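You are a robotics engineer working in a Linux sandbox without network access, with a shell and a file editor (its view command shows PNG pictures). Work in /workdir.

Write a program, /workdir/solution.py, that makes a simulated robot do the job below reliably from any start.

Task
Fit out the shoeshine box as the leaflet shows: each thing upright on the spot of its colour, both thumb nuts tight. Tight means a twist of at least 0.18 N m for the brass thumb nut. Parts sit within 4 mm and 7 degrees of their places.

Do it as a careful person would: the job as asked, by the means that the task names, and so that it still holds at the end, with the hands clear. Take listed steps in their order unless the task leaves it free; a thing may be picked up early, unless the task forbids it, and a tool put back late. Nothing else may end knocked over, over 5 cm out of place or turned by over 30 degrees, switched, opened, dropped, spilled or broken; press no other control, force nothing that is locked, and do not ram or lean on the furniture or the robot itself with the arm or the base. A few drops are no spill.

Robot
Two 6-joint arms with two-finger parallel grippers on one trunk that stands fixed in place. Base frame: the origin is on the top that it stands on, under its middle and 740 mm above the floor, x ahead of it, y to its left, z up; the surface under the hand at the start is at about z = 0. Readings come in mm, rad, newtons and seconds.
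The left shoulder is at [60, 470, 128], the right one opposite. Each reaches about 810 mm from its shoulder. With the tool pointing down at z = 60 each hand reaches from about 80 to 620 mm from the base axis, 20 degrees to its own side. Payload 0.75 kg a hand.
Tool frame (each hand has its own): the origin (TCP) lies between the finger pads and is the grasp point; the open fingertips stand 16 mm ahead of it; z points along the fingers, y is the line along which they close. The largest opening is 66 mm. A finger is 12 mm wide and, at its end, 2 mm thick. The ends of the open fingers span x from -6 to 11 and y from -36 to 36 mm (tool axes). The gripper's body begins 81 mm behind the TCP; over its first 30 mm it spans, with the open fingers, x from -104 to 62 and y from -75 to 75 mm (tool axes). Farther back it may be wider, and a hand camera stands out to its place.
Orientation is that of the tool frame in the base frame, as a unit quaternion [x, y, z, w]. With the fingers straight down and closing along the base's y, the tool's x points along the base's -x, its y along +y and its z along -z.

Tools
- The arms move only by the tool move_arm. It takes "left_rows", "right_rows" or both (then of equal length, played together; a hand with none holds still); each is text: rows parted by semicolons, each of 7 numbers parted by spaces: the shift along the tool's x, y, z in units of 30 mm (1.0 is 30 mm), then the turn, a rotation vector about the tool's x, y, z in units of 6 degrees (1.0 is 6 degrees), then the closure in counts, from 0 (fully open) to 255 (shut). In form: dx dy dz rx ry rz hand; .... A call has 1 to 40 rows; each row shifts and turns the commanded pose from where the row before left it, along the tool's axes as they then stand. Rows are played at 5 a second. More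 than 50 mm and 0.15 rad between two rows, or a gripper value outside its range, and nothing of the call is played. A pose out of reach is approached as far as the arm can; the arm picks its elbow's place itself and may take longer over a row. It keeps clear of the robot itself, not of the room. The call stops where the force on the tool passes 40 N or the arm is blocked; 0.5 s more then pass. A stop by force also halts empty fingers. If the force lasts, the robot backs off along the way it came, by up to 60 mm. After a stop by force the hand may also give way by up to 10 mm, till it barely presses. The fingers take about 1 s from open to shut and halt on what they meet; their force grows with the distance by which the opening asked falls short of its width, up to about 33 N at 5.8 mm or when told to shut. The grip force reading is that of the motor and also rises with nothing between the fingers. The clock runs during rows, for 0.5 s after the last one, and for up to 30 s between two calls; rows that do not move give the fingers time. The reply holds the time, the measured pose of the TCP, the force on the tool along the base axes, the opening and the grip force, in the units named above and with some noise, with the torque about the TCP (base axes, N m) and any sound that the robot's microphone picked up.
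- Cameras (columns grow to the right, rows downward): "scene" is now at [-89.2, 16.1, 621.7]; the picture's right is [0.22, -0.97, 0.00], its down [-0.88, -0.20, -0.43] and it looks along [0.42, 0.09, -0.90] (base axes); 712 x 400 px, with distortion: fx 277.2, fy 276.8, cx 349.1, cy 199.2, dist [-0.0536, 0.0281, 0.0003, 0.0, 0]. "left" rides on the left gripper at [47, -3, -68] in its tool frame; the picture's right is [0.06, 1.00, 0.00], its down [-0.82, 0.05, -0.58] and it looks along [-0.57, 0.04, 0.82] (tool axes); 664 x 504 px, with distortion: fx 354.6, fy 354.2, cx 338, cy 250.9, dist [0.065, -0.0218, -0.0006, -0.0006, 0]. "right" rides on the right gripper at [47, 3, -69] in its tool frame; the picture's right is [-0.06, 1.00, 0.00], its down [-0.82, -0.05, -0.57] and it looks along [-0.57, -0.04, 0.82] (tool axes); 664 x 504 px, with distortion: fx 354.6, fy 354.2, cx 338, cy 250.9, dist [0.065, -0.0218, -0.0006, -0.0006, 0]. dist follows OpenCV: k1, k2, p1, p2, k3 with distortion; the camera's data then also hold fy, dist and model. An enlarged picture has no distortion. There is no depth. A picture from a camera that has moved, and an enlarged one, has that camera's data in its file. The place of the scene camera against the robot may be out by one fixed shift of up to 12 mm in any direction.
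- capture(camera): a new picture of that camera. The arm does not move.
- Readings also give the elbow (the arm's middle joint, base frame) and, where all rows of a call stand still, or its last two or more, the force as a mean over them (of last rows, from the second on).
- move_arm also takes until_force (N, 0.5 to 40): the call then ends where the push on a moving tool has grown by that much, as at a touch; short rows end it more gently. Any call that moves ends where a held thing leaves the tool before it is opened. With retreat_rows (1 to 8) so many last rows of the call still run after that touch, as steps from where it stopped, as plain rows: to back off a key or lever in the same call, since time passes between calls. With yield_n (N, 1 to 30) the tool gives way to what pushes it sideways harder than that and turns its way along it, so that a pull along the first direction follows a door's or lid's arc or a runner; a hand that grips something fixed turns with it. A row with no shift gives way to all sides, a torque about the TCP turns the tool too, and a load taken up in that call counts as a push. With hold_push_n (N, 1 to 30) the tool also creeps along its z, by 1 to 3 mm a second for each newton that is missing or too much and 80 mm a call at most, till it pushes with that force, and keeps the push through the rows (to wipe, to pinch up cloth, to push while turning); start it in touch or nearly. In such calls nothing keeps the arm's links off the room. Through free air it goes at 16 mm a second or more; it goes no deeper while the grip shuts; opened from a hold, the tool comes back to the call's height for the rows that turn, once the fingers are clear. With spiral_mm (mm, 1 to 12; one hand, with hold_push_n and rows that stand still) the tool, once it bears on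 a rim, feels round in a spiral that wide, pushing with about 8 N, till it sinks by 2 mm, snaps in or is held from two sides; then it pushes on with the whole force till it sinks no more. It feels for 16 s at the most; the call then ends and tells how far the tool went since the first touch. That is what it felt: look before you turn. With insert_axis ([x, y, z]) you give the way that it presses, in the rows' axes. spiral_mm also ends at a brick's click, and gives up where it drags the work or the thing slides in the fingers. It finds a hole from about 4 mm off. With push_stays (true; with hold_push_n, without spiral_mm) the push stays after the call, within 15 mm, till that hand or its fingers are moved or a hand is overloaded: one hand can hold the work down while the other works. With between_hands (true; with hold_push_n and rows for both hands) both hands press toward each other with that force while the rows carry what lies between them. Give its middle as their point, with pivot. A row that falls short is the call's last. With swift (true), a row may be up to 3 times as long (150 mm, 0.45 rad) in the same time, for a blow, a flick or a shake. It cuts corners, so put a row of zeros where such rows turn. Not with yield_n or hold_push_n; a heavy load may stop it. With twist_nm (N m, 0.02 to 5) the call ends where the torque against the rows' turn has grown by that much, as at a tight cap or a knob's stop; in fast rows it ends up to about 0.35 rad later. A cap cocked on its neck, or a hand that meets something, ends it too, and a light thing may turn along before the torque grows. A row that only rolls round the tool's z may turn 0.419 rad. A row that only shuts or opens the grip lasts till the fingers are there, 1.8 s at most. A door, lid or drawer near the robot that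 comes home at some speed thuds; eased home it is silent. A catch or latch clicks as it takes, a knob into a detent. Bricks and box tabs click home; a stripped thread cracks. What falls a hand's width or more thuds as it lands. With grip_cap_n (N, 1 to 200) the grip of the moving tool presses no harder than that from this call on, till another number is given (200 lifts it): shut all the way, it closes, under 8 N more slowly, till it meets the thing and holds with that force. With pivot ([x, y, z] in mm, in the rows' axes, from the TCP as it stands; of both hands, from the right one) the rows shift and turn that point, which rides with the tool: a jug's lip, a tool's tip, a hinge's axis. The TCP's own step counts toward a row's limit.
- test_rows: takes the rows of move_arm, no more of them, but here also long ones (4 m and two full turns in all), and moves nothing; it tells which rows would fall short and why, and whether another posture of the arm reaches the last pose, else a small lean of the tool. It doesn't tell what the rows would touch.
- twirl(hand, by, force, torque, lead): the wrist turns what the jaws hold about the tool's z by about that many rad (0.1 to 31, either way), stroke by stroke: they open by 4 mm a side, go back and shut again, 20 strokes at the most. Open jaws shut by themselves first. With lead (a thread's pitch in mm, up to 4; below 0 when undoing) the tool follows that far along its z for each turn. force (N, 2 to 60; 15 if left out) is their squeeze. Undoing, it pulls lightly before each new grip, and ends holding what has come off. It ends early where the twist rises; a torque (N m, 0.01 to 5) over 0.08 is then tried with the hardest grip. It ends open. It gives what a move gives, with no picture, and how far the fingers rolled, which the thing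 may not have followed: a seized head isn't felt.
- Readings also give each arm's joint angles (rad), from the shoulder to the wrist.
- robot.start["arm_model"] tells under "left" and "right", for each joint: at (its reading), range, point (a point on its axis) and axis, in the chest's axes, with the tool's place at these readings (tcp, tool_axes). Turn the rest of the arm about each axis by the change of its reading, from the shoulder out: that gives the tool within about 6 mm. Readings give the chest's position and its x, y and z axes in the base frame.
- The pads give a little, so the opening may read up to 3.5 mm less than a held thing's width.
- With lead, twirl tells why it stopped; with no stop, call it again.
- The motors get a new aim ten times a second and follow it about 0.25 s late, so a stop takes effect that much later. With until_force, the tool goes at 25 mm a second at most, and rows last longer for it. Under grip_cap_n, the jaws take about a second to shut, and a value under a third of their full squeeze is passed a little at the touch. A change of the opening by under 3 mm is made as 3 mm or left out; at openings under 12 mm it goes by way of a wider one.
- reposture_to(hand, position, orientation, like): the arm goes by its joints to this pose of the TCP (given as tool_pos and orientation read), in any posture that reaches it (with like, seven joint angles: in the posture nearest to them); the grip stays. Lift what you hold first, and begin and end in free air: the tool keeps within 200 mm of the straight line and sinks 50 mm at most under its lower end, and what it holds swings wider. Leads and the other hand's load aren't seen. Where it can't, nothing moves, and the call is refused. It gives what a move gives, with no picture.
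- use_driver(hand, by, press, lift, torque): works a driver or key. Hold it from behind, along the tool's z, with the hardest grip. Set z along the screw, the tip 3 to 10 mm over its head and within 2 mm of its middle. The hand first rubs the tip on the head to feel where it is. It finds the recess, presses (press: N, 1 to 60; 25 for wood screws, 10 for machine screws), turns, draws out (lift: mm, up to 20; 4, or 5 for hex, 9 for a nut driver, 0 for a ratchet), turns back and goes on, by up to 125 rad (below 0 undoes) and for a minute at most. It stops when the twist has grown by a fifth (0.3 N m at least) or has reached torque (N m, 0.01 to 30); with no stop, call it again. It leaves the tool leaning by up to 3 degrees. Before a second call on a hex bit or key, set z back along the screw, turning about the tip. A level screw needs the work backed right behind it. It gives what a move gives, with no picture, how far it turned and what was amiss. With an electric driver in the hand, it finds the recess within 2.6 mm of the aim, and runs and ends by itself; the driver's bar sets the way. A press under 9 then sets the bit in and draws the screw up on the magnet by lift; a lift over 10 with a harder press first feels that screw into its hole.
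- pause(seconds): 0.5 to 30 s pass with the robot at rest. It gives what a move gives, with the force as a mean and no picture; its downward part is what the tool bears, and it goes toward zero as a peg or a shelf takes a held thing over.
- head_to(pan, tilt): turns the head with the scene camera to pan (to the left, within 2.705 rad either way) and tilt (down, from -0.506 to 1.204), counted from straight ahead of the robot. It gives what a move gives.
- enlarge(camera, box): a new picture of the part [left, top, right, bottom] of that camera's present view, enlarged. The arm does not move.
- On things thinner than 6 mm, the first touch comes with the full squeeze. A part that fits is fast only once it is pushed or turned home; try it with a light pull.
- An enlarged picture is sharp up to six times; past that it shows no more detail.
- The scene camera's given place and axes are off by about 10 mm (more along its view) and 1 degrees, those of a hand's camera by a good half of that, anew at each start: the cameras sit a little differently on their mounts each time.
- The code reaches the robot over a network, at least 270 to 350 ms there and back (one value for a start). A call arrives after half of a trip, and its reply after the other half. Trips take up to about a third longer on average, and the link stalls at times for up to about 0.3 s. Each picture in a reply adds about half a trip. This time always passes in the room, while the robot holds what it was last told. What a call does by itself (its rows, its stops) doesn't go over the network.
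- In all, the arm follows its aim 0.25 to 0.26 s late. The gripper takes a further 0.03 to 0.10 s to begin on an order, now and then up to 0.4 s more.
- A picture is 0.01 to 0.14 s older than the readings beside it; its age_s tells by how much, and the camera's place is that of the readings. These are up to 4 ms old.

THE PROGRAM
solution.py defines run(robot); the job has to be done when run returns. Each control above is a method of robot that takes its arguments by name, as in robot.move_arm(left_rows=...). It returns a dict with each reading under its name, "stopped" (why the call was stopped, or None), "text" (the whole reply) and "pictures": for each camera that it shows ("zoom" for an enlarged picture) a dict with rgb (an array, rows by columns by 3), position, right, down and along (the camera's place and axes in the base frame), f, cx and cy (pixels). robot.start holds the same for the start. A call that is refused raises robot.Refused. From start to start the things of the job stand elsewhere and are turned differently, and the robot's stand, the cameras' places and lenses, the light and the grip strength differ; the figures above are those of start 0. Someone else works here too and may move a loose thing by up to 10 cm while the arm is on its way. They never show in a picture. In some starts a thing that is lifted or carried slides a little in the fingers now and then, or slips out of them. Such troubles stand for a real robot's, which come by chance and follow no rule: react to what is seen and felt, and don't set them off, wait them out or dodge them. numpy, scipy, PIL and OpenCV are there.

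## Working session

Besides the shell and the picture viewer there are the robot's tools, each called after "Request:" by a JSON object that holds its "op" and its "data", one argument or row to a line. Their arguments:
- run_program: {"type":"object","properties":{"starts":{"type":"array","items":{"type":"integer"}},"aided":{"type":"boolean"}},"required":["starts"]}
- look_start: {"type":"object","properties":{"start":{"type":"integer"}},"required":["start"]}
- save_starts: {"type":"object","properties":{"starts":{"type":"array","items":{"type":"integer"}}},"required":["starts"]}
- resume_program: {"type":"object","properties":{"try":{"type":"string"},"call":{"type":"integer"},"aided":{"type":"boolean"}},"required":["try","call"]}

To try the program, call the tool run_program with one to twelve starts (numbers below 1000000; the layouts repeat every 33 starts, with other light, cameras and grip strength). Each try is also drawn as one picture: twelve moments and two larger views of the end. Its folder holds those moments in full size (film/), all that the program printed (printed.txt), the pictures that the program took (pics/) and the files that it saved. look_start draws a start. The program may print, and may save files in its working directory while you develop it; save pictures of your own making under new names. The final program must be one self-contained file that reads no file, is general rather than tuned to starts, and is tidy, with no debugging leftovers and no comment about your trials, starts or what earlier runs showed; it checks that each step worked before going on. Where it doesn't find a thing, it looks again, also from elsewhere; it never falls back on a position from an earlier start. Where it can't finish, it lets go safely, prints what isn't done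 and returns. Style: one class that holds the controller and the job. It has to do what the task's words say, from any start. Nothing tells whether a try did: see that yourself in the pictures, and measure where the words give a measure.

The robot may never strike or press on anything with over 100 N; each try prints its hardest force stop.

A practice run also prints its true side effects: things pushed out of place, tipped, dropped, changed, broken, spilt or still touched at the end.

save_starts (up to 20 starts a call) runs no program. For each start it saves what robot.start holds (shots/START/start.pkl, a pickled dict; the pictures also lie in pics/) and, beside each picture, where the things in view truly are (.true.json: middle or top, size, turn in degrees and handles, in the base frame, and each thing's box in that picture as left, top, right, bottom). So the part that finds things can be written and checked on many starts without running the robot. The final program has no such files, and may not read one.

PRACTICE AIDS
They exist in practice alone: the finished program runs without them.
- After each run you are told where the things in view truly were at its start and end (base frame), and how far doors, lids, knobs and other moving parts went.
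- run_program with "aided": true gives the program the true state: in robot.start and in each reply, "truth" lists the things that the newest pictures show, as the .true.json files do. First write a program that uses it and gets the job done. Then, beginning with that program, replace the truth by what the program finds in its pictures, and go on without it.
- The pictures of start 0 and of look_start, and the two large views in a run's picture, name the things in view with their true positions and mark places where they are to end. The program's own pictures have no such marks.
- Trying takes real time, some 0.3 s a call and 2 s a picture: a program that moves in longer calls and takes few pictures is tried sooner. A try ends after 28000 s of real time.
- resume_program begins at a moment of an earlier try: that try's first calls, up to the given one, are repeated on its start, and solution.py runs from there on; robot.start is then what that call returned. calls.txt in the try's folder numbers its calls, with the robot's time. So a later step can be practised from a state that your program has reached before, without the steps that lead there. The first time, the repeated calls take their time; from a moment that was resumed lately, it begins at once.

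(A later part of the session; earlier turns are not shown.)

```bash
cd /workdir/src; wc -l *.py build.sh; cat build.sh; cat p1_geometry.py
```

```text
   125 dbg.py
   455 p1_geometry.py
   276 p2_vision.py
   490 p4_control.py
   199 p5_plan.py
   392 p6_job.py
     4 p9_run.py
    25 t1.py
    28 t2.py
     2 t3.py
    39 t4.py
    38 t5.py
    23 t6.py
     6 t7.py
     6 t8.py
    15 t9.py
     5 build.sh
  2128 total
#!/bin/bash
# build.sh [test.py]: with a test file, a debug build; without, the final program
cd /workdir/src
if [ -n "$1" ]; then cat p[1-8]*.py dbg.py "$@" > ../solution.py; else cat p[1-9]*.py > ../solution.py; fi
python -m pyflakes ../solution.py 2>/dev/null | head; python -m py_compile ../solution.py
"""Fits out the shoeshine box as its leaflet shows.

Every thing has a small solid model whose edges are fitted to the pictures. One Kalman filter
joins these fits into the places of the things and the errors of the arms and cameras. Grasps
and paths are planned over a height map of the table. Lengths are in mm, angles in rad, and a
pose is a 4 x 4 matrix.
"""
import math
from collections import Counter
from contextlib import suppress
from functools import lru_cache
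from itertools import product
from types import SimpleNamespace

import cv2
import numpy as np
from scipy.spatial import ConvexHull
from scipy.spatial.transform import Rotation


# ---------------------------------------------------------------------------- poses

def shift(x=0.0, y=0.0, z=0.0):
    pose = np.eye(4)
    pose[:3, 3] = x, y, z
    return pose


def turn(x=0.0, y=0.0, z=0.0):
    pose = np.eye(4)
    pose[:3, :3] = cv2.Rodrigues(np.array([x, y, z], float))[0]
    return pose


def twist(six):
    """The pose with this shift and rotation vector."""
    pose = turn(*six[3:])
    pose[:3, 3] = six[:3]
    return pose


def untwist(pose):
    return np.r_[pose[:3, 3], Rotation.from_matrix(pose[:3, :3]).as_rotvec()]


def inverse(pose):
    back = np.eye(4)
    back[:3, :3] = pose[:3, :3].T
    back[:3, 3] = -pose[:3, :3].T @ pose[:3, 3]
    return back


def apply(pose, points):
    return np.asarray(points) @ pose[:3, :3].T + pose[:3, 3]


def slerp(start, end, share):
    return start @ twist(share * untwist(inverse(start) @ end))


def yaw_of(pose):
    return math.atan2(pose[1, 0], pose[0, 0])


def tilt_of(pose):
    return math.acos(np.clip(pose[2, 2], -1, 1))


def level(pose, z):
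    """The upright pose at the same place and heading, at height z."""
    return shift(pose[0, 3], pose[1, 3], z) @ turn(z=yaw_of(pose))


# ---------------------------------------------------------------------------- solids

COLOURS = dict(
    table=(150, 147, 137), dark=(95, 58, 40), floor=(150, 118, 80), light=(150, 112, 65),
    brass=(160, 120, 25), blue=(35, 80, 170), white=(195, 197, 210), yellow=(180, 145, 25),
    black=(70, 70, 77), red=(165, 40, 40), green=(45, 115, 55), sole=(38, 68, 62),
    shade=(75, 56, 32), hole=(25, 18, 14), bore=(150, 112, 25), robot=(54, 54, 58),
    rib=(40, 40, 42), paper=(190, 190, 195))
# Against the table, as logarithms: red less green, blue less green, least and most lightness.
TINTS = dict(
    red=(0.95, 0.08, -1.0, -0.3), green=(-0.6, -0.38, -1.0, -0.35), blue=(-0.55, 0.6, -1.0, -0.2),
    yellow=(0.16, -0.85, -0.9, 0.25), black=(-0.04, 0.12, -1.5, -0.6), white=(-0.03, 0.09, -0.1, 0.4),
    dark=(0.27, -0.12, -1.3, -0.45), light=(0.19, -0.27, -1.0, -0.1), sole=(-0.36, 0.02, -1.3, -0.7),
    paper=(-0.025, 0.075, 0.1, 0.4))


def solid(corners, colour, lines=(), rings=(), cone=None):
    """A convex body, with the lines, rings and round side that a camera may see as edges."""
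    corners = np.array(corners, float)
    planes = np.unique(ConvexHull(corners).equations.round(6), axis=0)
    faces = planes[:, :3].copy()
    if cone:
        faces[:, 0], faces[:, 1] = np.hypot(faces[:, 0], faces[:, 1]), 0
    middle = (corners.min(0) + corners.max(0)) / 2
    return SimpleNamespace(
        corners=corners, planes=planes, faces=faces, colour=COLOURS[colour], middle=middle,
        radius=np.linalg.norm(corners - middle, axis=1).max(),
        lines=[(corners[i], corners[j]) for i, j in lines], rings=rings, cone=cone)


def block(xs, ys, zs, colour):
    lines = [(i, i | bit) for i in range(8) for bit in (1, 2, 4) if not i & bit]
    return solid(list(product(xs, ys, zs)), colour, lines)


def cone(low, high, colour, x=0.0, y=0.0, rings=(0, 1), side=True):
    """An upright cone between two circles, each given as (radius, height)."""
    around = np.arange(32) * np.pi / 16
    circles = [(x, y, *low), (x, y, *high)]
    corners = [(x + 1.002 * r * np.cos(a), y + 1.002 * r * np.sin(a), z)
               for r, z in (low, high) for a in around]
    body = solid(corners, colour, rings=[circles[i] for i in rings], cone=circles)
    body.cone = circles if side else None
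    return body


def disc(radius, z, colour, x=0.0, y=0.0):
    return cone((radius, z), (radius, z + 0.05), colour, x, y, rings=(1,), side=False)


def wedge(corners, colour, lines=()):
    """A wedge that rises from its first corner to its third, cut into steps for the height map."""
    body = solid(corners, colour, lines)
    (low, y, foot), (high, _, top) = corners[0], corners[2]
    back = body.corners[:, 0].min()
    body.steps = [np.array(list(product((low + (high - low) * k / 20, back), (-y, y),
                                        [foot + (top - foot) * (k + 1) / 20]))) for k in range(20)]
    return body


def moved(body, pose):
    """A body with straight edges, at another pose."""
    return SimpleNamespace(**dict(
        vars(body), corners=apply(pose, body.corners), planes=body.planes @ inverse(pose),
        faces=body.faces @ pose[:3, :3].T, middle=apply(pose, body.middle),
        lines=[apply(pose, line) for line in body.lines]))


def skin(solids, spacing, facing):
    """Points over those faces of the solids that do not look away from a direction."""
    points = []
    for body in solids:
        hull = ConvexHull(body.corners)
        for a, b, c in body.corners[hull.simplices[hull.equations[:, :3] @ facing > -0.3]]:
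            n = int(max(np.linalg.norm([b - a, c - a, c - b], axis=1)) / spacing * 1.5) + 1
            i, j = np.nonzero(np.add.outer(np.arange(n + 1), np.arange(n + 1)) <= n)
            points.append(a + np.outer(i / n, b - a) + np.outer(j / n, c - a))
    points = np.vstack(points)
    thinned = points[np.unique(np.round(points / spacing), axis=0, return_index=True)[1]]
    return np.vstack([thinned] + [body.corners for body in solids if len(body.corners) < 20])


# ---------------------------------------------------------------------------- the things

FLOOR, RIM, POST_TOP, STUD_TOP, STUD_X, SLOT_X = 12.0, 46.0, 122.0, 147.0, 126.0, 39.0
BAR_TOP = POST_TOP + 12
FINGERTIP, PADS = shift(3.6, 0, 15.8), shift(3.6, 0, 8)
LEANS = (-0.45, -0.22, 0, 0.17, 0.34, 0.51, 0.68)
SPOTS = dict(blue=(-79, 35), white=(0, 35), yellow=(79, 35),
             black=(-79, -35), red=(0, -35), green=(79, -35))
SOLE = [(-84, 0), (-80.2, 11.3), (-67.4, 19.3), (-51.7, 21), (-26.3, 18.4), (0, 18.3),
        (25.7, 27.6), (43.9, 30.3), (61.3, 30.2), (74.8, 25.6), (82.5, 17), (84.8, 8.5),
        (74.4, -8.6), (62.3, -19.4), (42.9, -29.2), (26.2, -30.3), (-24.5, -23.1), (-66, -19.7),
        (-79.8, -12.1)]


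def box_solids():
    solids = [block((-116, 116), (-68, 68), (4, FLOOR), "floor")]
    for s in (-1, 1):
        solids += [block((-124, 124), (68 * s, 76 * s), (4, RIM), "dark"),
                   block((116 * s, 124 * s), (-68, 68), (4, RIM), "dark"),
                   block((116 * s, 135.8 * s), (-19.8, 19.8), (FLOOR, POST_TOP), "dark"),
                   cone((4, POST_TOP), (4, STUD_TOP), "brass", STUD_X * s, rings=(), side=False)]
        for t in (-1, 1):
            solids.append(block((110 * s, 116 * s), (2.9 * t, 6.9 * t), (FLOOR, 42), "dark"))
            solids += [block((x + 2.9 * t, x + 6.9 * t), (62 * s, 68 * s), (FLOOR, 42), "dark")
                       for x in (-SLOT_X, SLOT_X)]
    return solids + [disc(22, FLOOR, colour, *spot) for colour, spot in SPOTS.items()]


def holder_solids():
    return [block((-50, 50), (-45, 45), (0, 12), "dark")] + [
        block((-45, 45), (y + 4.2 * s, y + 8.2 * s), (12, 26), "dark")
        for y in (-35, 0, 35) for s in (-1, 1)]


def divider_solids(upper, lower):
    """A divider from its upper and lower stretches; the walls of an upper notch lie in shade."""
    walls = [x for xs in upper for x in xs][1:-1]
    return ([block(xs, (-2.5, 2.5), (22, 44), "light") for xs in upper]
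            + [block(xs, (-2.5, 2.5), (0, 22), "light") for xs in lower]
            + [solid(block((x - 0.02, x + 0.02), (-2.48, 2.48), (22, 43.98), "shade").corners,
                     "shade") for x in walls])


def bottle_solids(colour):
    return [cone((20, 0), (20, 69.5), colour), cone((20, 69.5), (10, 79), colour, rings=()),
            cone((12.7, 80), (12.7, 94.8), colour)]


def jar_solids(colour):
    """The side of the lowest part is left out, as its pale label hardly shows against the table."""
    return [cone((23, 0), (23, 23), colour, rings=(0,), side=False),
            cone((23, 23), (23, 32), colour, rings=()),
            cone((23, 32), (20.5, 40), colour, rings=(), side=False),
            cone((22.3, 40), (22.3, 55.6), colour)]


def brush_solids():
    return [cone((16, 0), (15, 17), "black", rings=(), side=False),
            cone((17, 17), (17, 27.3), "yellow"),
            cone((17, 27.3), (8, 33), "yellow", rings=(), side=False),
            cone((8, 33), (8, 60), "yellow", rings=()),
            cone((8, 60), (10.2, 75), "yellow", rings=(1,))]


def nut_solids():
    return [cone((9, 0), (9, 5.4), "brass", rings=(), side=False),
            cone((15.15, 5.4), (15, 16), "brass"), disc(4.2, 16, "bore")]


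def bar_solids():
    solids = [block((-140, 140), (-15.9, 15.9), (0, 12), "dark")]
    for s in (-1, 1):
        solids += [disc(4.65, 12, "hole", STUD_X * s),
                   cone((4, 12), (3.4, 23), "light", 35 * s, rings=(), side=False)]
    return solids


def footrest_solids():
    solids = []
    for part in ([16, 17, 18, 0, 1, 2, 3, 4], [4, 5, 15, 16], list(range(5, 16))):
        n = len(part)
        lines = [(i + k, (i + 1) % n + k) for i in range(n) for k in (0, n)
                 if (part[(i + 1) % n] - part[i]) % len(SOLE) == 1]
        solids.append(solid([(*SOLE[i], z) for z in (0, 12) for i in part], "sole", lines))
    return (solids + [disc(4.3, 12, "hole", x) for x in (-35, 35)]
            + [block((-49.9, -43.1), (-17.8, 17.8), (12, 21.6), "rib")]
            + [block((x - 2, x + 2), (-12.1, 20), (12, 13), "rib") for x in (8, 18, 48, 58)])


def leaflet_solids():
    corners = [(x, y, z) for y in (-210, 210) for x, z in ((0, 0), (-193, 0), (-153, 265))]
    return [wedge(corners, "paper", [(0, 3), (2, 5), (0, 2), (3, 5)])]


def rings(*circles, x=0.0, y=0.0):
    """Eight points on each level circle, given as (radius, height)."""
    return [(x + radius * math.cos(a), y + radius * math.sin(a), z)
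            for radius, z in circles for a in np.arange(8) * np.pi / 4]


def on_sheet(*rows):
    """Points on the leaflet, from rows of (height along the sheet, places across it)."""
    return [(-up / 2, y, 0.866 * up) for up, ys in rows for y in ys]


def kind(solids, marks, symmetry=1, width=0.0, tip=0.0, offsets=(0,), seats=(), gates=()):
    """What is known of a sort of thing.

    marks: colours, each with points that show it and points that do not;
    symmetry: how many turns about its upright leave it the same (24 stands for round);
    width, tip, offsets: its width in the grip, the fingertips' height and their places along it;
    seats: its places in the box; gates: heights over the seat where it may catch on the way in.
    """
    return SimpleNamespace(
        solids=solids, width=width, tip=tip, offsets=offsets, seats=seats, gates=gates,
        marks=[(colour, list(inside), list(outside)) for colour, inside, outside in marks],
        grasps=[shift(offset, 0, tip + 5 * abs(math.sin(lean))) @ turn(z=flip) @ turn(y=np.pi - lean)
                @ inverse(FINGERTIP) for offset, lean, flip
                in product(offsets, LEANS, (0,) if symmetry > 1 else (0, np.pi))],
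        turns=[turn(z=2 * np.pi * k / symmetry) for k in range(symmetry)], round=symmetry > 2,
        top=max(body.corners[:, 2].max() for body in solids),
        skin=skin(solids, 5, (0, 0, -1)) if seats else None)


def cell_kind(solids, colour, inside, outside, width, tip):
    return kind(solids, [(colour, rings(*inside), rings(*outside))], 24, width, tip,
                seats=[shift(*SPOTS[colour], FLOOR)], gates=(44,))


def bottle_kind(colour):
    return cell_kind(bottle_solids(colour), colour, [(6, 95), (15, 74)], [(21, 95), (28, 74)], 40, 54)


def jar_kind(colour):
    return cell_kind(jar_solids(colour), colour, [(6, 56), (16, 56)], [(30, 56)], 44.6, 41)


def divider_kind(upper, lower, offsets, seats, gates):
    end = upper[-1][1]
    marks = [("light", product(np.linspace(8 - end, end - 8, 8), [0], (30, 40)),
              product((-end - 10, end + 10), [0], (30, 40)))]
    return kind(divider_solids(upper, lower), marks, 2, 5, 23, offsets, seats, gates)


SHORT_DIVIDER = divider_kind(
    [(-67, 67)], [(-67, -3), (3, 67)], (-42, -33, -24),
    [shift(x, 0, FLOOR) @ turn(z=np.pi / 2) for x in (-SLOT_X, SLOT_X)], (44, 31, 22))
NUT = kind(nut_solids(), [("yellow", rings((10, 16)), rings((22, 16)))], 24, 29.5, 4, (-3.3, 2),
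           [shift(x, 0, BAR_TOP) for x in (-STUD_X, STUD_X)], (13,))
KINDS = {
    "box": kind(box_solids(), [(colour, rings((10, FLOOR), x=x, y=y), ())
                               for colour, (x, y) in SPOTS.items()]
                + [("dark", product(range(-100, 101, 40), (-72, 72), [RIM]), ())]),
    "leaflet": kind(leaflet_solids(), [(
        "paper", on_sheet((292, (60, 120, 200)), (245, (-135, -35, 80)), (150, (-125, 55)),
                          *[(up, (-201, -25, 15, 201)) for up in (14, 45, 75)]),
        on_sheet((45, (-220, -130, -70, 60, 140, 220)), (210, (-220, -150, -50, 50, 150, 220)),
                 (-10, (-190, 0, 190)), (314, (-190, 0, 190))))]),
    "holder": kind(holder_solids(), [("dark", product((-40, 0, 40), (-42, -18, 18, 42), [16]),
                                      rings((80, 16)))], 2),
    "long divider": divider_kind([(-115, -42.2), (-35.8, 35.8), (42.2, 115)], [(-115, 115)],
                                 (-60, -15, 0, 15, 60), [shift(z=FLOOR)], (30,)),
    "short divider 1": SHORT_DIVIDER,
    "short divider 2": SHORT_DIVIDER,
    "brush": cell_kind(brush_solids(), "yellow", [(4, 75), (3, 52), (12, 30)], [(18, 75), (25, 30)],
                       18, 52),
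    "white bottle": bottle_kind("white"),
    "blue bottle": bottle_kind("blue"),
    "green jar": jar_kind("green"),
    "red jar": jar_kind("red"),
    "black jar": jar_kind("black"),
    "bar": kind(bar_solids(), [("dark", product(range(-132, 133, 24), (-9, 9), [12]),
                                [*product((-150, 150), (-9, 0, 9), [12]),
                                 *product((-120, -40, 40, 120), (-26, 26), [12])])],
                2, 32, 3, (-122, -60, -15, 0, 15, 60, 122), [shift(z=POST_TOP)], (25,)),
    "nut 1": NUT,
    "nut 2": NUT,
    "footrest": kind(footrest_solids(), [("sole", [(0.92 * x, 0.7 * y, 12) for x, y in SOLE],
                                          [(1.1 * x, 1.4 * y, 12) for x, y in SOLE])],
                     1, 43, 4, (-14,), [shift(z=BAR_TOP)], (11,)),
}
IN_HOLDER = {"long divider": shift(0, 35, 12), "short divider 1": shift(0, 0, 12),
             "short divider 2": shift(0, -35, 12)}
STEPS = [name for name in KINDS if KINDS[name].seats]
PLAINEST_FIRST = ("box", "leaflet", "holder", "bar", "footrest", "blue bottle", "green jar",
                  "red jar", "black jar", "brush", "white bottle", "nut 1", "nut 2")


# ---------------------------------------------------------------------------- the robot

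HANDS = ("left", "right")
UPPER_ARM, FOREARM, WRIST = 305.9, 300.0, 199.7
LOWEST = np.array([-2.9, -1.5, 0.28, -1.6, 0.2, -2.95])
HIGHEST = np.array([2.9, 1.38, 2.8, 1.6, 2.14, 2.95])
LEVERS = np.array([600, 600, 450, 250, 250, 250])
CLOSURES = ((0, 5.6, 9.9, 22.1, 34.9, 49.9, 66), (255, 235, 215, 170, 120, 60, 0))
HAND_BODY = [block((-38, 30), (-76, 76), (-110, -81), "robot"),
             block((38, 62), (-14, 14), (-100, -71), "robot"),
             block((-114, -38), (-24, 24), (-140, -92), "robot"),
             block((-40, 32), (-32, 32), (-225, -110), "robot")]
LINK = [block((-33, 33), (-33, 33), (-20, 310), "robot")]
UPPER_ARM_BACK = [(-85, y, 300) for y in (-25, 25)]
FOREARM_UNDERSIDE = [(35, y, z) for y in (-30, 0, 30) for z in range(150, 320, 15)]
ARM_BASE = [solid(apply(turn(z=np.pi / 8), rings((108, 0), (108, 11))), "robot"),
            cone((74, 11), (74, 78), "robot"), cone((52, 78), (52, 165), "robot"),
            block((-210, -60), (-55, 55), (0, 70), "robot")]
# By height, how near to the axis of its base the robot lets a hand come.
KEEP_OUT = ((15, 30, 98, 102), (107, 115, 115, 0))
POLE = [cone((56, 0), (56, 20), "robot"), cone((40, 20), (40, 130), "robot"),
        wedge([(x, y, z) for y in (-32, 32) for x, z in ((25, 130), (-40, 130), (-210, 560))],
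              "robot")]


def links(shoulder, joints):
    """The frames of upper arm, forearm and tool; the z of each runs along its link."""
    waist, lift, elbow, roll, pitch, spin = joints
    upper = shift(*shoulder) @ turn(z=waist) @ turn(y=lift)
    fore = upper @ shift(z=UPPER_ARM) @ turn(y=elbow)
    tool = fore @ shift(z=FOREARM) @ turn(z=roll) @ turn(y=pitch) @ turn(z=spin) @ shift(z=WRIST)
    return upper, fore, tool


def joints_for(shoulder, tool):
    """The joints, elbow up, that give this pose; beyond reach, those of the stretched arm."""
    x, y, z = tool[:3, 3] - WRIST * tool[:3, 2] - shoulder
    out = math.hypot(x, y)
    bend = (out * out + z * z - UPPER_ARM ** 2 - FOREARM ** 2) / (2 * UPPER_ARM * FOREARM)
    elbow = math.acos(max(-1.0, min(1.0, bend)))
    waist = math.atan2(y, x)
    lift = math.atan2(out, z) - math.atan2(FOREARM * math.sin(elbow),
                                           UPPER_ARM + FOREARM * math.cos(elbow))
    rest = (turn(z=waist) @ turn(y=lift + elbow)).T @ tool
    return np.array([waist, lift, elbow, math.atan2(rest[1, 2], rest[0, 2]),
                     math.acos(max(-1.0, min(1.0, rest[2, 2]))),
                     math.atan2(rest[2, 1], -rest[2, 0])])


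def joint_errors(errors, joints):
    """How far the joints stand from their readings: offsets, and give under the arm's weight."""
    upper, fore = math.sin(joints[1]), math.sin(joints[1] + joints[2])
    hand = math.sin(joints[1] + joints[2] + joints[4])
    return errors[:6] + (0, errors[6] * upper + errors[7] * fore, errors[8] * fore, 0,
                         errors[9] * hand, 0)


@lru_cache(maxsize=64)
def finger_solids(opening):
    sections = [((-1.35, 8.6), (-0.1, 1.5), 15.8), ((-19, 18.3), (4.9, 23.5), -33),
                ((-27, 26), (7.2, 27), -55), ((-27, 28), (9.7, 27), -81)]
    return [solid([(x, s * (opening / 2 + y), z) for xs, ys, z in sections
                   for x, y in product(xs, ys)], "robot", [(0, 2), (2, 3), (0, 4), (3, 7)])
            for s in (-1, 1)]


@lru_cache(maxsize=64)
def hand_skin(opening):
    return np.vstack([skin(finger_solids(opening), 3.5, (0, 0, 1)), skin(HAND_BODY, 7, (0, 0, 1))])


# ---------------------------------------------------------------------------- height map

MAP_CORNER, MAP_CELL, MAP_SHAPE = np.array([-260, -860]), 2.0, (860, 540)
MARGINS = (2, 4, 8, 14, 26, 40)
TABLE_NEAR, TABLE_WIDTH, RACK_CORNER = -80, 1260, (-765, 35)


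def height_maps(bodies, edges):
    """How high things stand over each cell of the table, grown by each of the margins.

    A wall rises at the table's far edge, and a rack stands off the near end of its left edge;
    edges tells where these two are.
    """
    heights = np.full(MAP_SHAPE, -50, np.float32)
    parts = [apply(pose, corners) for pose, solids in bodies for body in solids
             for corners in getattr(body, "steps", [body.corners])]
    for corners in sorted(parts, key=lambda corners: corners[:, 2].max()):
        cells = np.round((corners[:, :2] - MAP_CORNER) / MAP_CELL).astype(np.int32)
        cv2.fillConvexPoly(heights, cv2.convexHull(cells), float(corners[:, 2].max()))
    wall, rack = (edges + [(0, 0), RACK_CORNER] - MAP_CORNER) // int(MAP_CELL)
    heights[:, wall[0]:] = heights[rack[1]:, :rack[0]] = 1000
    sizes = [2 * int(margin / MAP_CELL) + 1 for margin in MARGINS]
    return [cv2.dilate(heights, cv2.getStructuringElement(cv2.MORPH_ELLIPSE, (size, size)))
            + margin * (0.7 + margin / 100) for size, margin in zip(sizes, MARGINS)]


def clearance(maps, points, floor):
    """The widest margin that all points keep; 0 if they touch a thing or are under floor."""
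    if points[:, 2].min() < floor:
        return 0
    cells = ((points[:, :2] - MAP_CORNER) / MAP_CELL + 0.5).astype(int)
    index = np.ravel_multi_index((cells[:, 1], cells[:, 0]), MAP_SHAPE, mode="clip")
    heights = points[:, 2]
    for margin, grown in zip(MARGINS[::-1], maps[::-1]):
        near = heights < grown.take(index)
        if not near.any():
            return margin
        index, heights = index[near], heights[near]
    return 0
```

```bash
cd /workdir/src; cat p2_vision.py
```

```text
# ---------------------------------------------------------------------------- fitting edges

def camera_pose(picture):
    pose = shift(*picture["position"])
    left, _, right = np.linalg.svd(np.c_[picture["right"], picture["down"], picture["along"]])
    pose[:3, :3] = left @ right
    return pose


def make_view(camera, picture):
    """A picture without distortion, with its camera's data."""
    rgb = np.asarray(picture["rgb"])
    focal = np.array([picture["f"], picture.get("fy", picture["f"])])
    centre = np.array([picture["cx"], picture["cy"]])
    valid = np.ones(rgb.shape[:2], np.uint8)
    if "dist" in picture:
        lens = np.array([[focal[0], 0, centre[0]], [0, focal[1], centre[1]], [0, 0, 1]])
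        grid = cv2.initUndistortRectifyMap(lens, np.asarray(picture["dist"], float), None, lens,
                                           rgb.shape[1::-1], cv2.CV_32FC1)
        rgb = cv2.remap(rgb, *grid, cv2.INTER_CUBIC, borderMode=cv2.BORDER_REPLICATE)
        valid = cv2.remap(valid, *grid, cv2.INTER_NEAREST)
    return SimpleNamespace(
        camera=camera, pose=camera_pose(picture), focal=focal, centre=centre, rgb=rgb, slopes={},
        image=cv2.GaussianBlur(rgb.astype(np.float32) / 20, (0, 0), 0.7),
        valid=cv2.erode(valid, np.ones((9, 9)), borderValue=0))


def project(view, points):
    return points[..., :2] / np.maximum(points[..., 2:], 1.0) * view.focal + view.centre


def sample(image, pixels):
    """The image at a two-dimensional array of pixel places; 0 outside."""
    return cv2.remap(image, np.clip(pixels, -9, 9999).astype(np.float32), None, cv2.INTER_LINEAR)


def cast(view, bodies, pixels):
    """Depth, colour, slant and plane of the nearest solid's face behind each pixel."""
    rays = np.c_[(pixels - view.centre) / view.focal, np.ones(len(pixels))]
    units = rays / np.linalg.norm(rays, axis=1, keepdims=True)
    depth, face, plane = np.full(len(rays), 1e6), np.zeros((len(rays), 3)), np.ones((len(rays), 4))
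    colour = np.tile(np.array(COLOURS["table"], float), (len(rays), 1))
    for pose, solids in bodies:
        eye = inverse(pose)[:3, 3]
        for body in solids:
            middle = apply(pose, body.middle)
            index = np.nonzero(middle @ middle - (units @ middle) ** 2 < body.radius ** 2 + 0.1)[0]
            if not len(index):
                continue
            slope = rays[index] @ (pose[:3, :3] @ body.planes[:, :3].T) + 1e-12
            meet = -(body.planes[:, :3] @ eye + body.planes[:, 3]) / slope
            entry = np.where(slope < 0, meet, -1e9)
            near = entry.max(1)
            hit = (near < np.where(slope > 0, meet, 1e9).min(1)) & (near > 1) & (near < depth[index])
            index, met = index[hit], entry[hit].argmax(1)
            depth[index], colour[index] = near[hit], body.colour
            face[index] = body.faces[met] @ pose[:3, :3].T
            plane[index] = body.planes[met] @ inverse(pose)
    return depth, colour, face, plane


def edge_points(solids, eye, spacing):
    """Points along the solids' edges as seen from eye, and the edges' directions there."""
    points, tangents = [], []
    for body in solids:
        lines = list(body.lines)
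        if body.cone:
            (x, y, r0, z0), (_, _, r1, z1) = body.cone
            radius = r0 + (r1 - r0) * (eye[2] - z0) / (z1 - z0)
            spread = math.acos(np.clip(radius / (math.hypot(eye[0] - x, eye[1] - y) + 1e-6), -1, 1))
            for a in math.atan2(eye[1] - y, eye[0] - x) + np.array([-spread, spread]):
                out = np.array([math.cos(a), math.sin(a), 0])
                lines.append(((x, y, z0) + r0 * out, (x, y, z1) + r1 * out))
        for start, end in lines:
            length = np.linalg.norm(end - start)
            n = max(2, int(length / spacing))
            points.append(start + np.outer((np.arange(n) + 0.5) / n, end - start))
            tangents.append(np.tile((end - start) / length, (n, 1)))
        for x, y, radius, z in body.rings:
            a = np.linspace(0, 2 * np.pi, max(16, int(2 * np.pi * radius / spacing)), False)
            points.append(np.c_[x + radius * np.cos(a), y + radius * np.sin(a), 0 * a + z])
            tangents.append(np.c_[-np.sin(a), np.cos(a), 0 * a])
    return np.vstack(points), np.vstack(tangents)


def visible_edges(view, pose, solids, others):
    """The edge points that the camera should see, with their normals and changes of colour."""
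    eye = inverse(pose)[:3, 3]
    points, tangents = edge_points(solids, eye, min(6 * np.linalg.norm(eye) / view.focal[0], 6))
    seen = apply(pose, points)
    pixels = project(view, seen)
    along = project(view, seen + 0.1 * tangents @ pose[:3, :3].T) - pixels
    length = np.linalg.norm(along, axis=1)
    size = np.maximum(seen[:, 2], 1) / view.focal[0]
    keep = (seen[:, 2] > 15) & (length * size > 0.025) & (sample(view.valid, pixels[None])[0] > 0)
    points, pixels, size, seen = points[keep], pixels[keep], size[keep], seen[keep]
    normals = along[keep, ::-1] * (-1, 1) / length[keep, None]
    close = np.maximum(0.45, 0.12 / size)
    across = np.array([-close - 1.4, -close, close, close + 1.4])[..., None] * normals
    depth, colour, face, plane = [part.reshape(4, len(points), *part.shape[1:]) for part in cast(
        view, [(pose, solids)] + others, (pixels + across).reshape(-1, 2))]
    flush = np.abs((plane[..., :3] * seen).sum(2) + plane[..., 3]) < 0.05
    depth = np.where(flush, 0, depth - seen[:, 2])

    def same(i, j):
        return ((np.abs(colour[i] - colour[j]).sum(1) < 1)
                & (np.linalg.norm(face[i] - face[j], axis=1) < 0.5)
                & (np.abs(depth[i] - depth[j]) < 3 + 15 * size))

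    keep = ((np.minimum(depth[1], depth[2]) > -5 - 3 * size)
            & (np.maximum(depth[1], depth[2]) > -1 - 2 * size)
            & ~same(1, 2) & same(0, 1) & same(2, 3))
    before, after = colour[0, keep], colour[3, keep]
    changes = np.array([1.25 * after + 20 - 0.8 * before, 0.8 * after - 1.25 * before - 20])
    return SimpleNamespace(points=points[keep], normals=normals[keep], size=size[keep],
                           changes=changes / np.linalg.norm(changes, axis=2, keepdims=True),
                           weight=np.where(np.linalg.norm(after - before, axis=1) > 30, 1, 0.35))


def edge_strength(slope, changes):
    """0 to 1: how well a colour slope across an edge agrees with it, whichever side is lit."""
    steep = np.linalg.norm(slope, axis=-1) + 1e-6
    agree = np.maximum((slope * changes[0]).sum(-1), (slope * changes[1]).sum(-1)) / steep
    return np.clip(0.1 + agree, 0, 1) * steep ** 2 / (steep ** 2 + 0.05)


def match_edges(view, pixels, edges, spread):
    """For each edge point, how far along its normal the picture has an edge, and how good."""
    reach = int(2 * spread + 1)
    line = pixels[:, None] + np.arange(-reach - 2, reach + 3)[:, None] * edges.normals[:, None]
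    along = edges.normals[:, None, ::-1] * (-1, 1)
    profile = sum(sample(view.image, line + step * along) for step in (-1.5, 0, 1.5)) / 3
    slope = (profile[:, 2:] - profile[:, :-2]) / 2
    steep = np.linalg.norm(slope, axis=2)
    before, here, after = steep[:, :-2], steep[:, 1:-1], steep[:, 2:]
    bend = np.minimum(before - 2 * here + after, -1e-6)
    offset = np.arange(-reach, reach + 1) + np.clip((before - after) / (2 * bend), -0.5, 0.5)
    good = edge_strength(slope[:, 1:-1], edges.changes[:, :, None]) * (here >= before) * (here > after)
    best = (good * np.exp(-0.5 * (offset / spread) ** 2)).argmax(1)
    rows = np.arange(len(best))
    return offset[rows, best], good[rows, best]


def edge_jacobian(view, pose, edges):
    """How each edge point moves along its normal, in pixels, when the thing shifts and turns."""
    seen = apply(pose, edges.points)
    flat = edges.normals * view.focal / seen[:, 2:]
    push = np.c_[flat, -(flat * seen[:, :2]).sum(1) / seen[:, 2]] @ pose[:3, :3]
    return np.c_[push, np.cross(edges.points, push)]


def blurred_slopes(view, blur):
    if blur not in view.slopes:
        soft = cv2.GaussianBlur(view.image, (0, 0), blur) * (blur / 2)
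        view.slopes[blur] = [cv2.Sobel(soft, cv2.CV_32F, *axis, ksize=1) / 2
                             for axis in ((1, 0), (0, 1))]
    return view.slopes[blur]


def importance(jacobian, edges, known):
    """Each edge point's part in a score: more for the few that alone tell of some motion."""
    spread = np.linalg.inv((jacobian.T * edges.weight) @ jacobian + 4 * known)
    leverage = edges.weight * ((jacobian @ spread) * jacobian).sum(1)
    return (leverage / leverage.sum() + edges.weight / edges.weight.sum()) / 2


def search(view, pose, edges, prior):
    """The move within the prior that best lays the edges on the picture, from coarse to fine."""
    jacobian = edge_jacobian(view, pose, edges)
    spread = math.sqrt(((jacobian @ prior) * jacobian).sum(1).mean())
    if spread < 1.5:
        return np.zeros(6)
    random = np.random.default_rng(0)
    known, stiff = np.linalg.inv(prior), jacobian.T @ jacobian / len(jacobian)
    some = np.searchsorted(importance(jacobian, edges, known).cumsum(), (np.arange(150) + 0.5) / 150)
    some, weight = np.unique(some, return_counts=True)
    normals, weight = edges.normals[some], weight / 150
    moves = random.multivariate_normal(np.zeros(6), 2 * prior, 1500)
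    for blur in [b for b in (12, 8, 5, 3.5, 2.5) if b < 0.6 * spread] + [2, 1.5]:
        turned = edges.points[some] @ Rotation.from_rotvec(moves[:, 3:]).as_matrix().swapaxes(1, 2)
        pixels = project(view, apply(pose, turned + moves[:, None, :3]))
        slope = sum(sample(image, pixels) * normals[:, [axis]]
                    for axis, image in enumerate(blurred_slopes(view, blur)))
        score = (edge_strength(slope / 2, edges.changes[:, some]) @ weight
                 - 0.003 * ((moves @ known) * moves).sum(1))
        best = moves[np.argsort(-score)[:30]]
        jitter = np.linalg.inv(known + 3 * stiff / blur ** 2)
        moves = np.vstack([best, best.repeat(20, 0)
                           + random.multivariate_normal(np.zeros(6), jitter, 600, "ignore")])
    return moves[0]


def track(view, pose, solids, prior, others):
    """Fits a thing near pose. others(move) gives the bodies around it, in the camera's frame.

    Gives its move, the covariance of that and the share of its edges that were found;
    or None if too little of it is in view.
    """
    move, known = np.zeros(6), np.linalg.inv(prior)
    for stage, spread in enumerate((0, 2.5, 2, 1.5, 1.2, 1)):
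        if stage in (0, 1, 4):
            edges = visible_edges(view, pose @ twist(move), solids, others(move))
            if edges.weight.sum() < 10:
                return None
        if not spread:
            move = search(view, pose, edges, prior)
            continue
        now = pose @ twist(move)
        miss, good = match_edges(view, project(view, apply(now, edges.points)), edges, spread)
        jacobian, step = edge_jacobian(view, now, edges), np.zeros(6)
        noise = np.hypot(0.4, 0.12 / edges.size)
        trust = np.clip(1.5 * good - 0.25, 0, 1) * edges.weight / noise ** 2 / max(1, len(good) / 60)
        for _ in range(4):
            weight = trust / (1 + ((miss - jacobian @ step) / (1.4 * spread * noise)) ** 2)
            information = (jacobian.T * weight) @ jacobian + known
            step = np.linalg.solve(information, (jacobian.T * weight) @ miss - known @ move)
        move = move + step
    edges.found = (good > 0.2) & (np.abs(miss - jacobian @ step) < 2.5 * noise)
    return SimpleNamespace(move=move, covariance=np.linalg.inv(information), edges=edges,
                           share=edges.found @ importance(jacobian, edges, known),
                           surprise=math.sqrt(move @ known @ move))


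# ---------------------------------------------------------------------------- finding colours

def tints(view, table):
    """Each pixel's tint against that of the table, which most of these pixels show."""
    logs, size = np.log(view.image * 20 + 6), np.array(view.rgb.shape[1::-1])

    def terms(pixels):
        u, v = np.moveaxis(pixels / size - 0.5, -1, 0)
        return np.stack([u ** 0, u, v, u * u, u * v, v * v], -1)

    values, basis = sample(logs, table[None])[0], terms(table)
    light = np.outer(np.eye(6)[0], np.median(values, 0))
    for _ in range(6):
        weighted = basis.T / (1 + (np.linalg.norm(values - basis @ light, axis=1) / 0.12) ** 4)
        light = np.linalg.solve(weighted @ basis + np.diag([0] + [0.3] * 5), weighted @ values)
    red, green, blue = np.moveaxis(logs - terms(np.indices(size).T) @ light, -1, 0)
    return np.dstack([red - green, blue - green, (red + green + blue) / 3]).astype(np.float32)


def likeness(tint, colour):
    """0 to 1: how well tints agree with a colour, which gloss may have made paler."""
    hue, lightness = np.array(TINTS[colour][:2]), TINTS[colour][2:]
    fullness = np.clip(tint[..., :2] @ hue / (hue @ hue), 0.65, 1.25)
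    miss = np.linalg.norm(tint[..., :2] - fullness[..., None] * hue, axis=-1)
    beyond = tint[..., 2] - np.clip(tint[..., 2], *lightness)
    return np.exp(-0.5 * ((miss / (0.03 + 0.1 * np.linalg.norm(hue))) ** 2 + (beyond / 0.1) ** 2))


def best_places(marks, symmetry, shows, taken):
    """The poses, best first and with their scores, at which marks fall on their colours.

    shows(colour, z) and taken are maps of the table, as fine as every second cell of a height map.
    """
    cell = 2 * MAP_CELL
    yaws = np.arange(1 if symmetry > 2 else 120 // symmetry) * np.pi / 60
    scores = np.zeros((len(yaws), *taken.shape), np.float32)
    for colour, inside, outside in marks:
        for points, weight in ((inside, 1.0), (outside, -0.6)):
            for x, y, z in points:
                layer = (shows(colour, round(z)) - 2 * taken * (weight > 0)) * weight
                layer = (layer / len(points) / len(marks)).astype(np.float32)
                for score, place in zip(scores, complex(x, y) * np.exp(1j * yaws) / cell):
                    score += np.roll(layer, (-round(place.imag), -round(place.real)), (0, 1))
    places = []
    while len(places) < 5 and scores.max() > 0.3:
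        k, row, column = np.unravel_index(scores.argmax(), scores.shape)
        places.append((scores.max(), shift(*MAP_CORNER + cell * np.array([column, row]))
                       @ turn(z=yaws[k])))
        alike = np.cos((yaws - yaws[k]) * symmetry) > 0.5
        scores[alike, max(0, row - 7):row + 8, max(0, column - 7):column + 8] = 0
    return places
```

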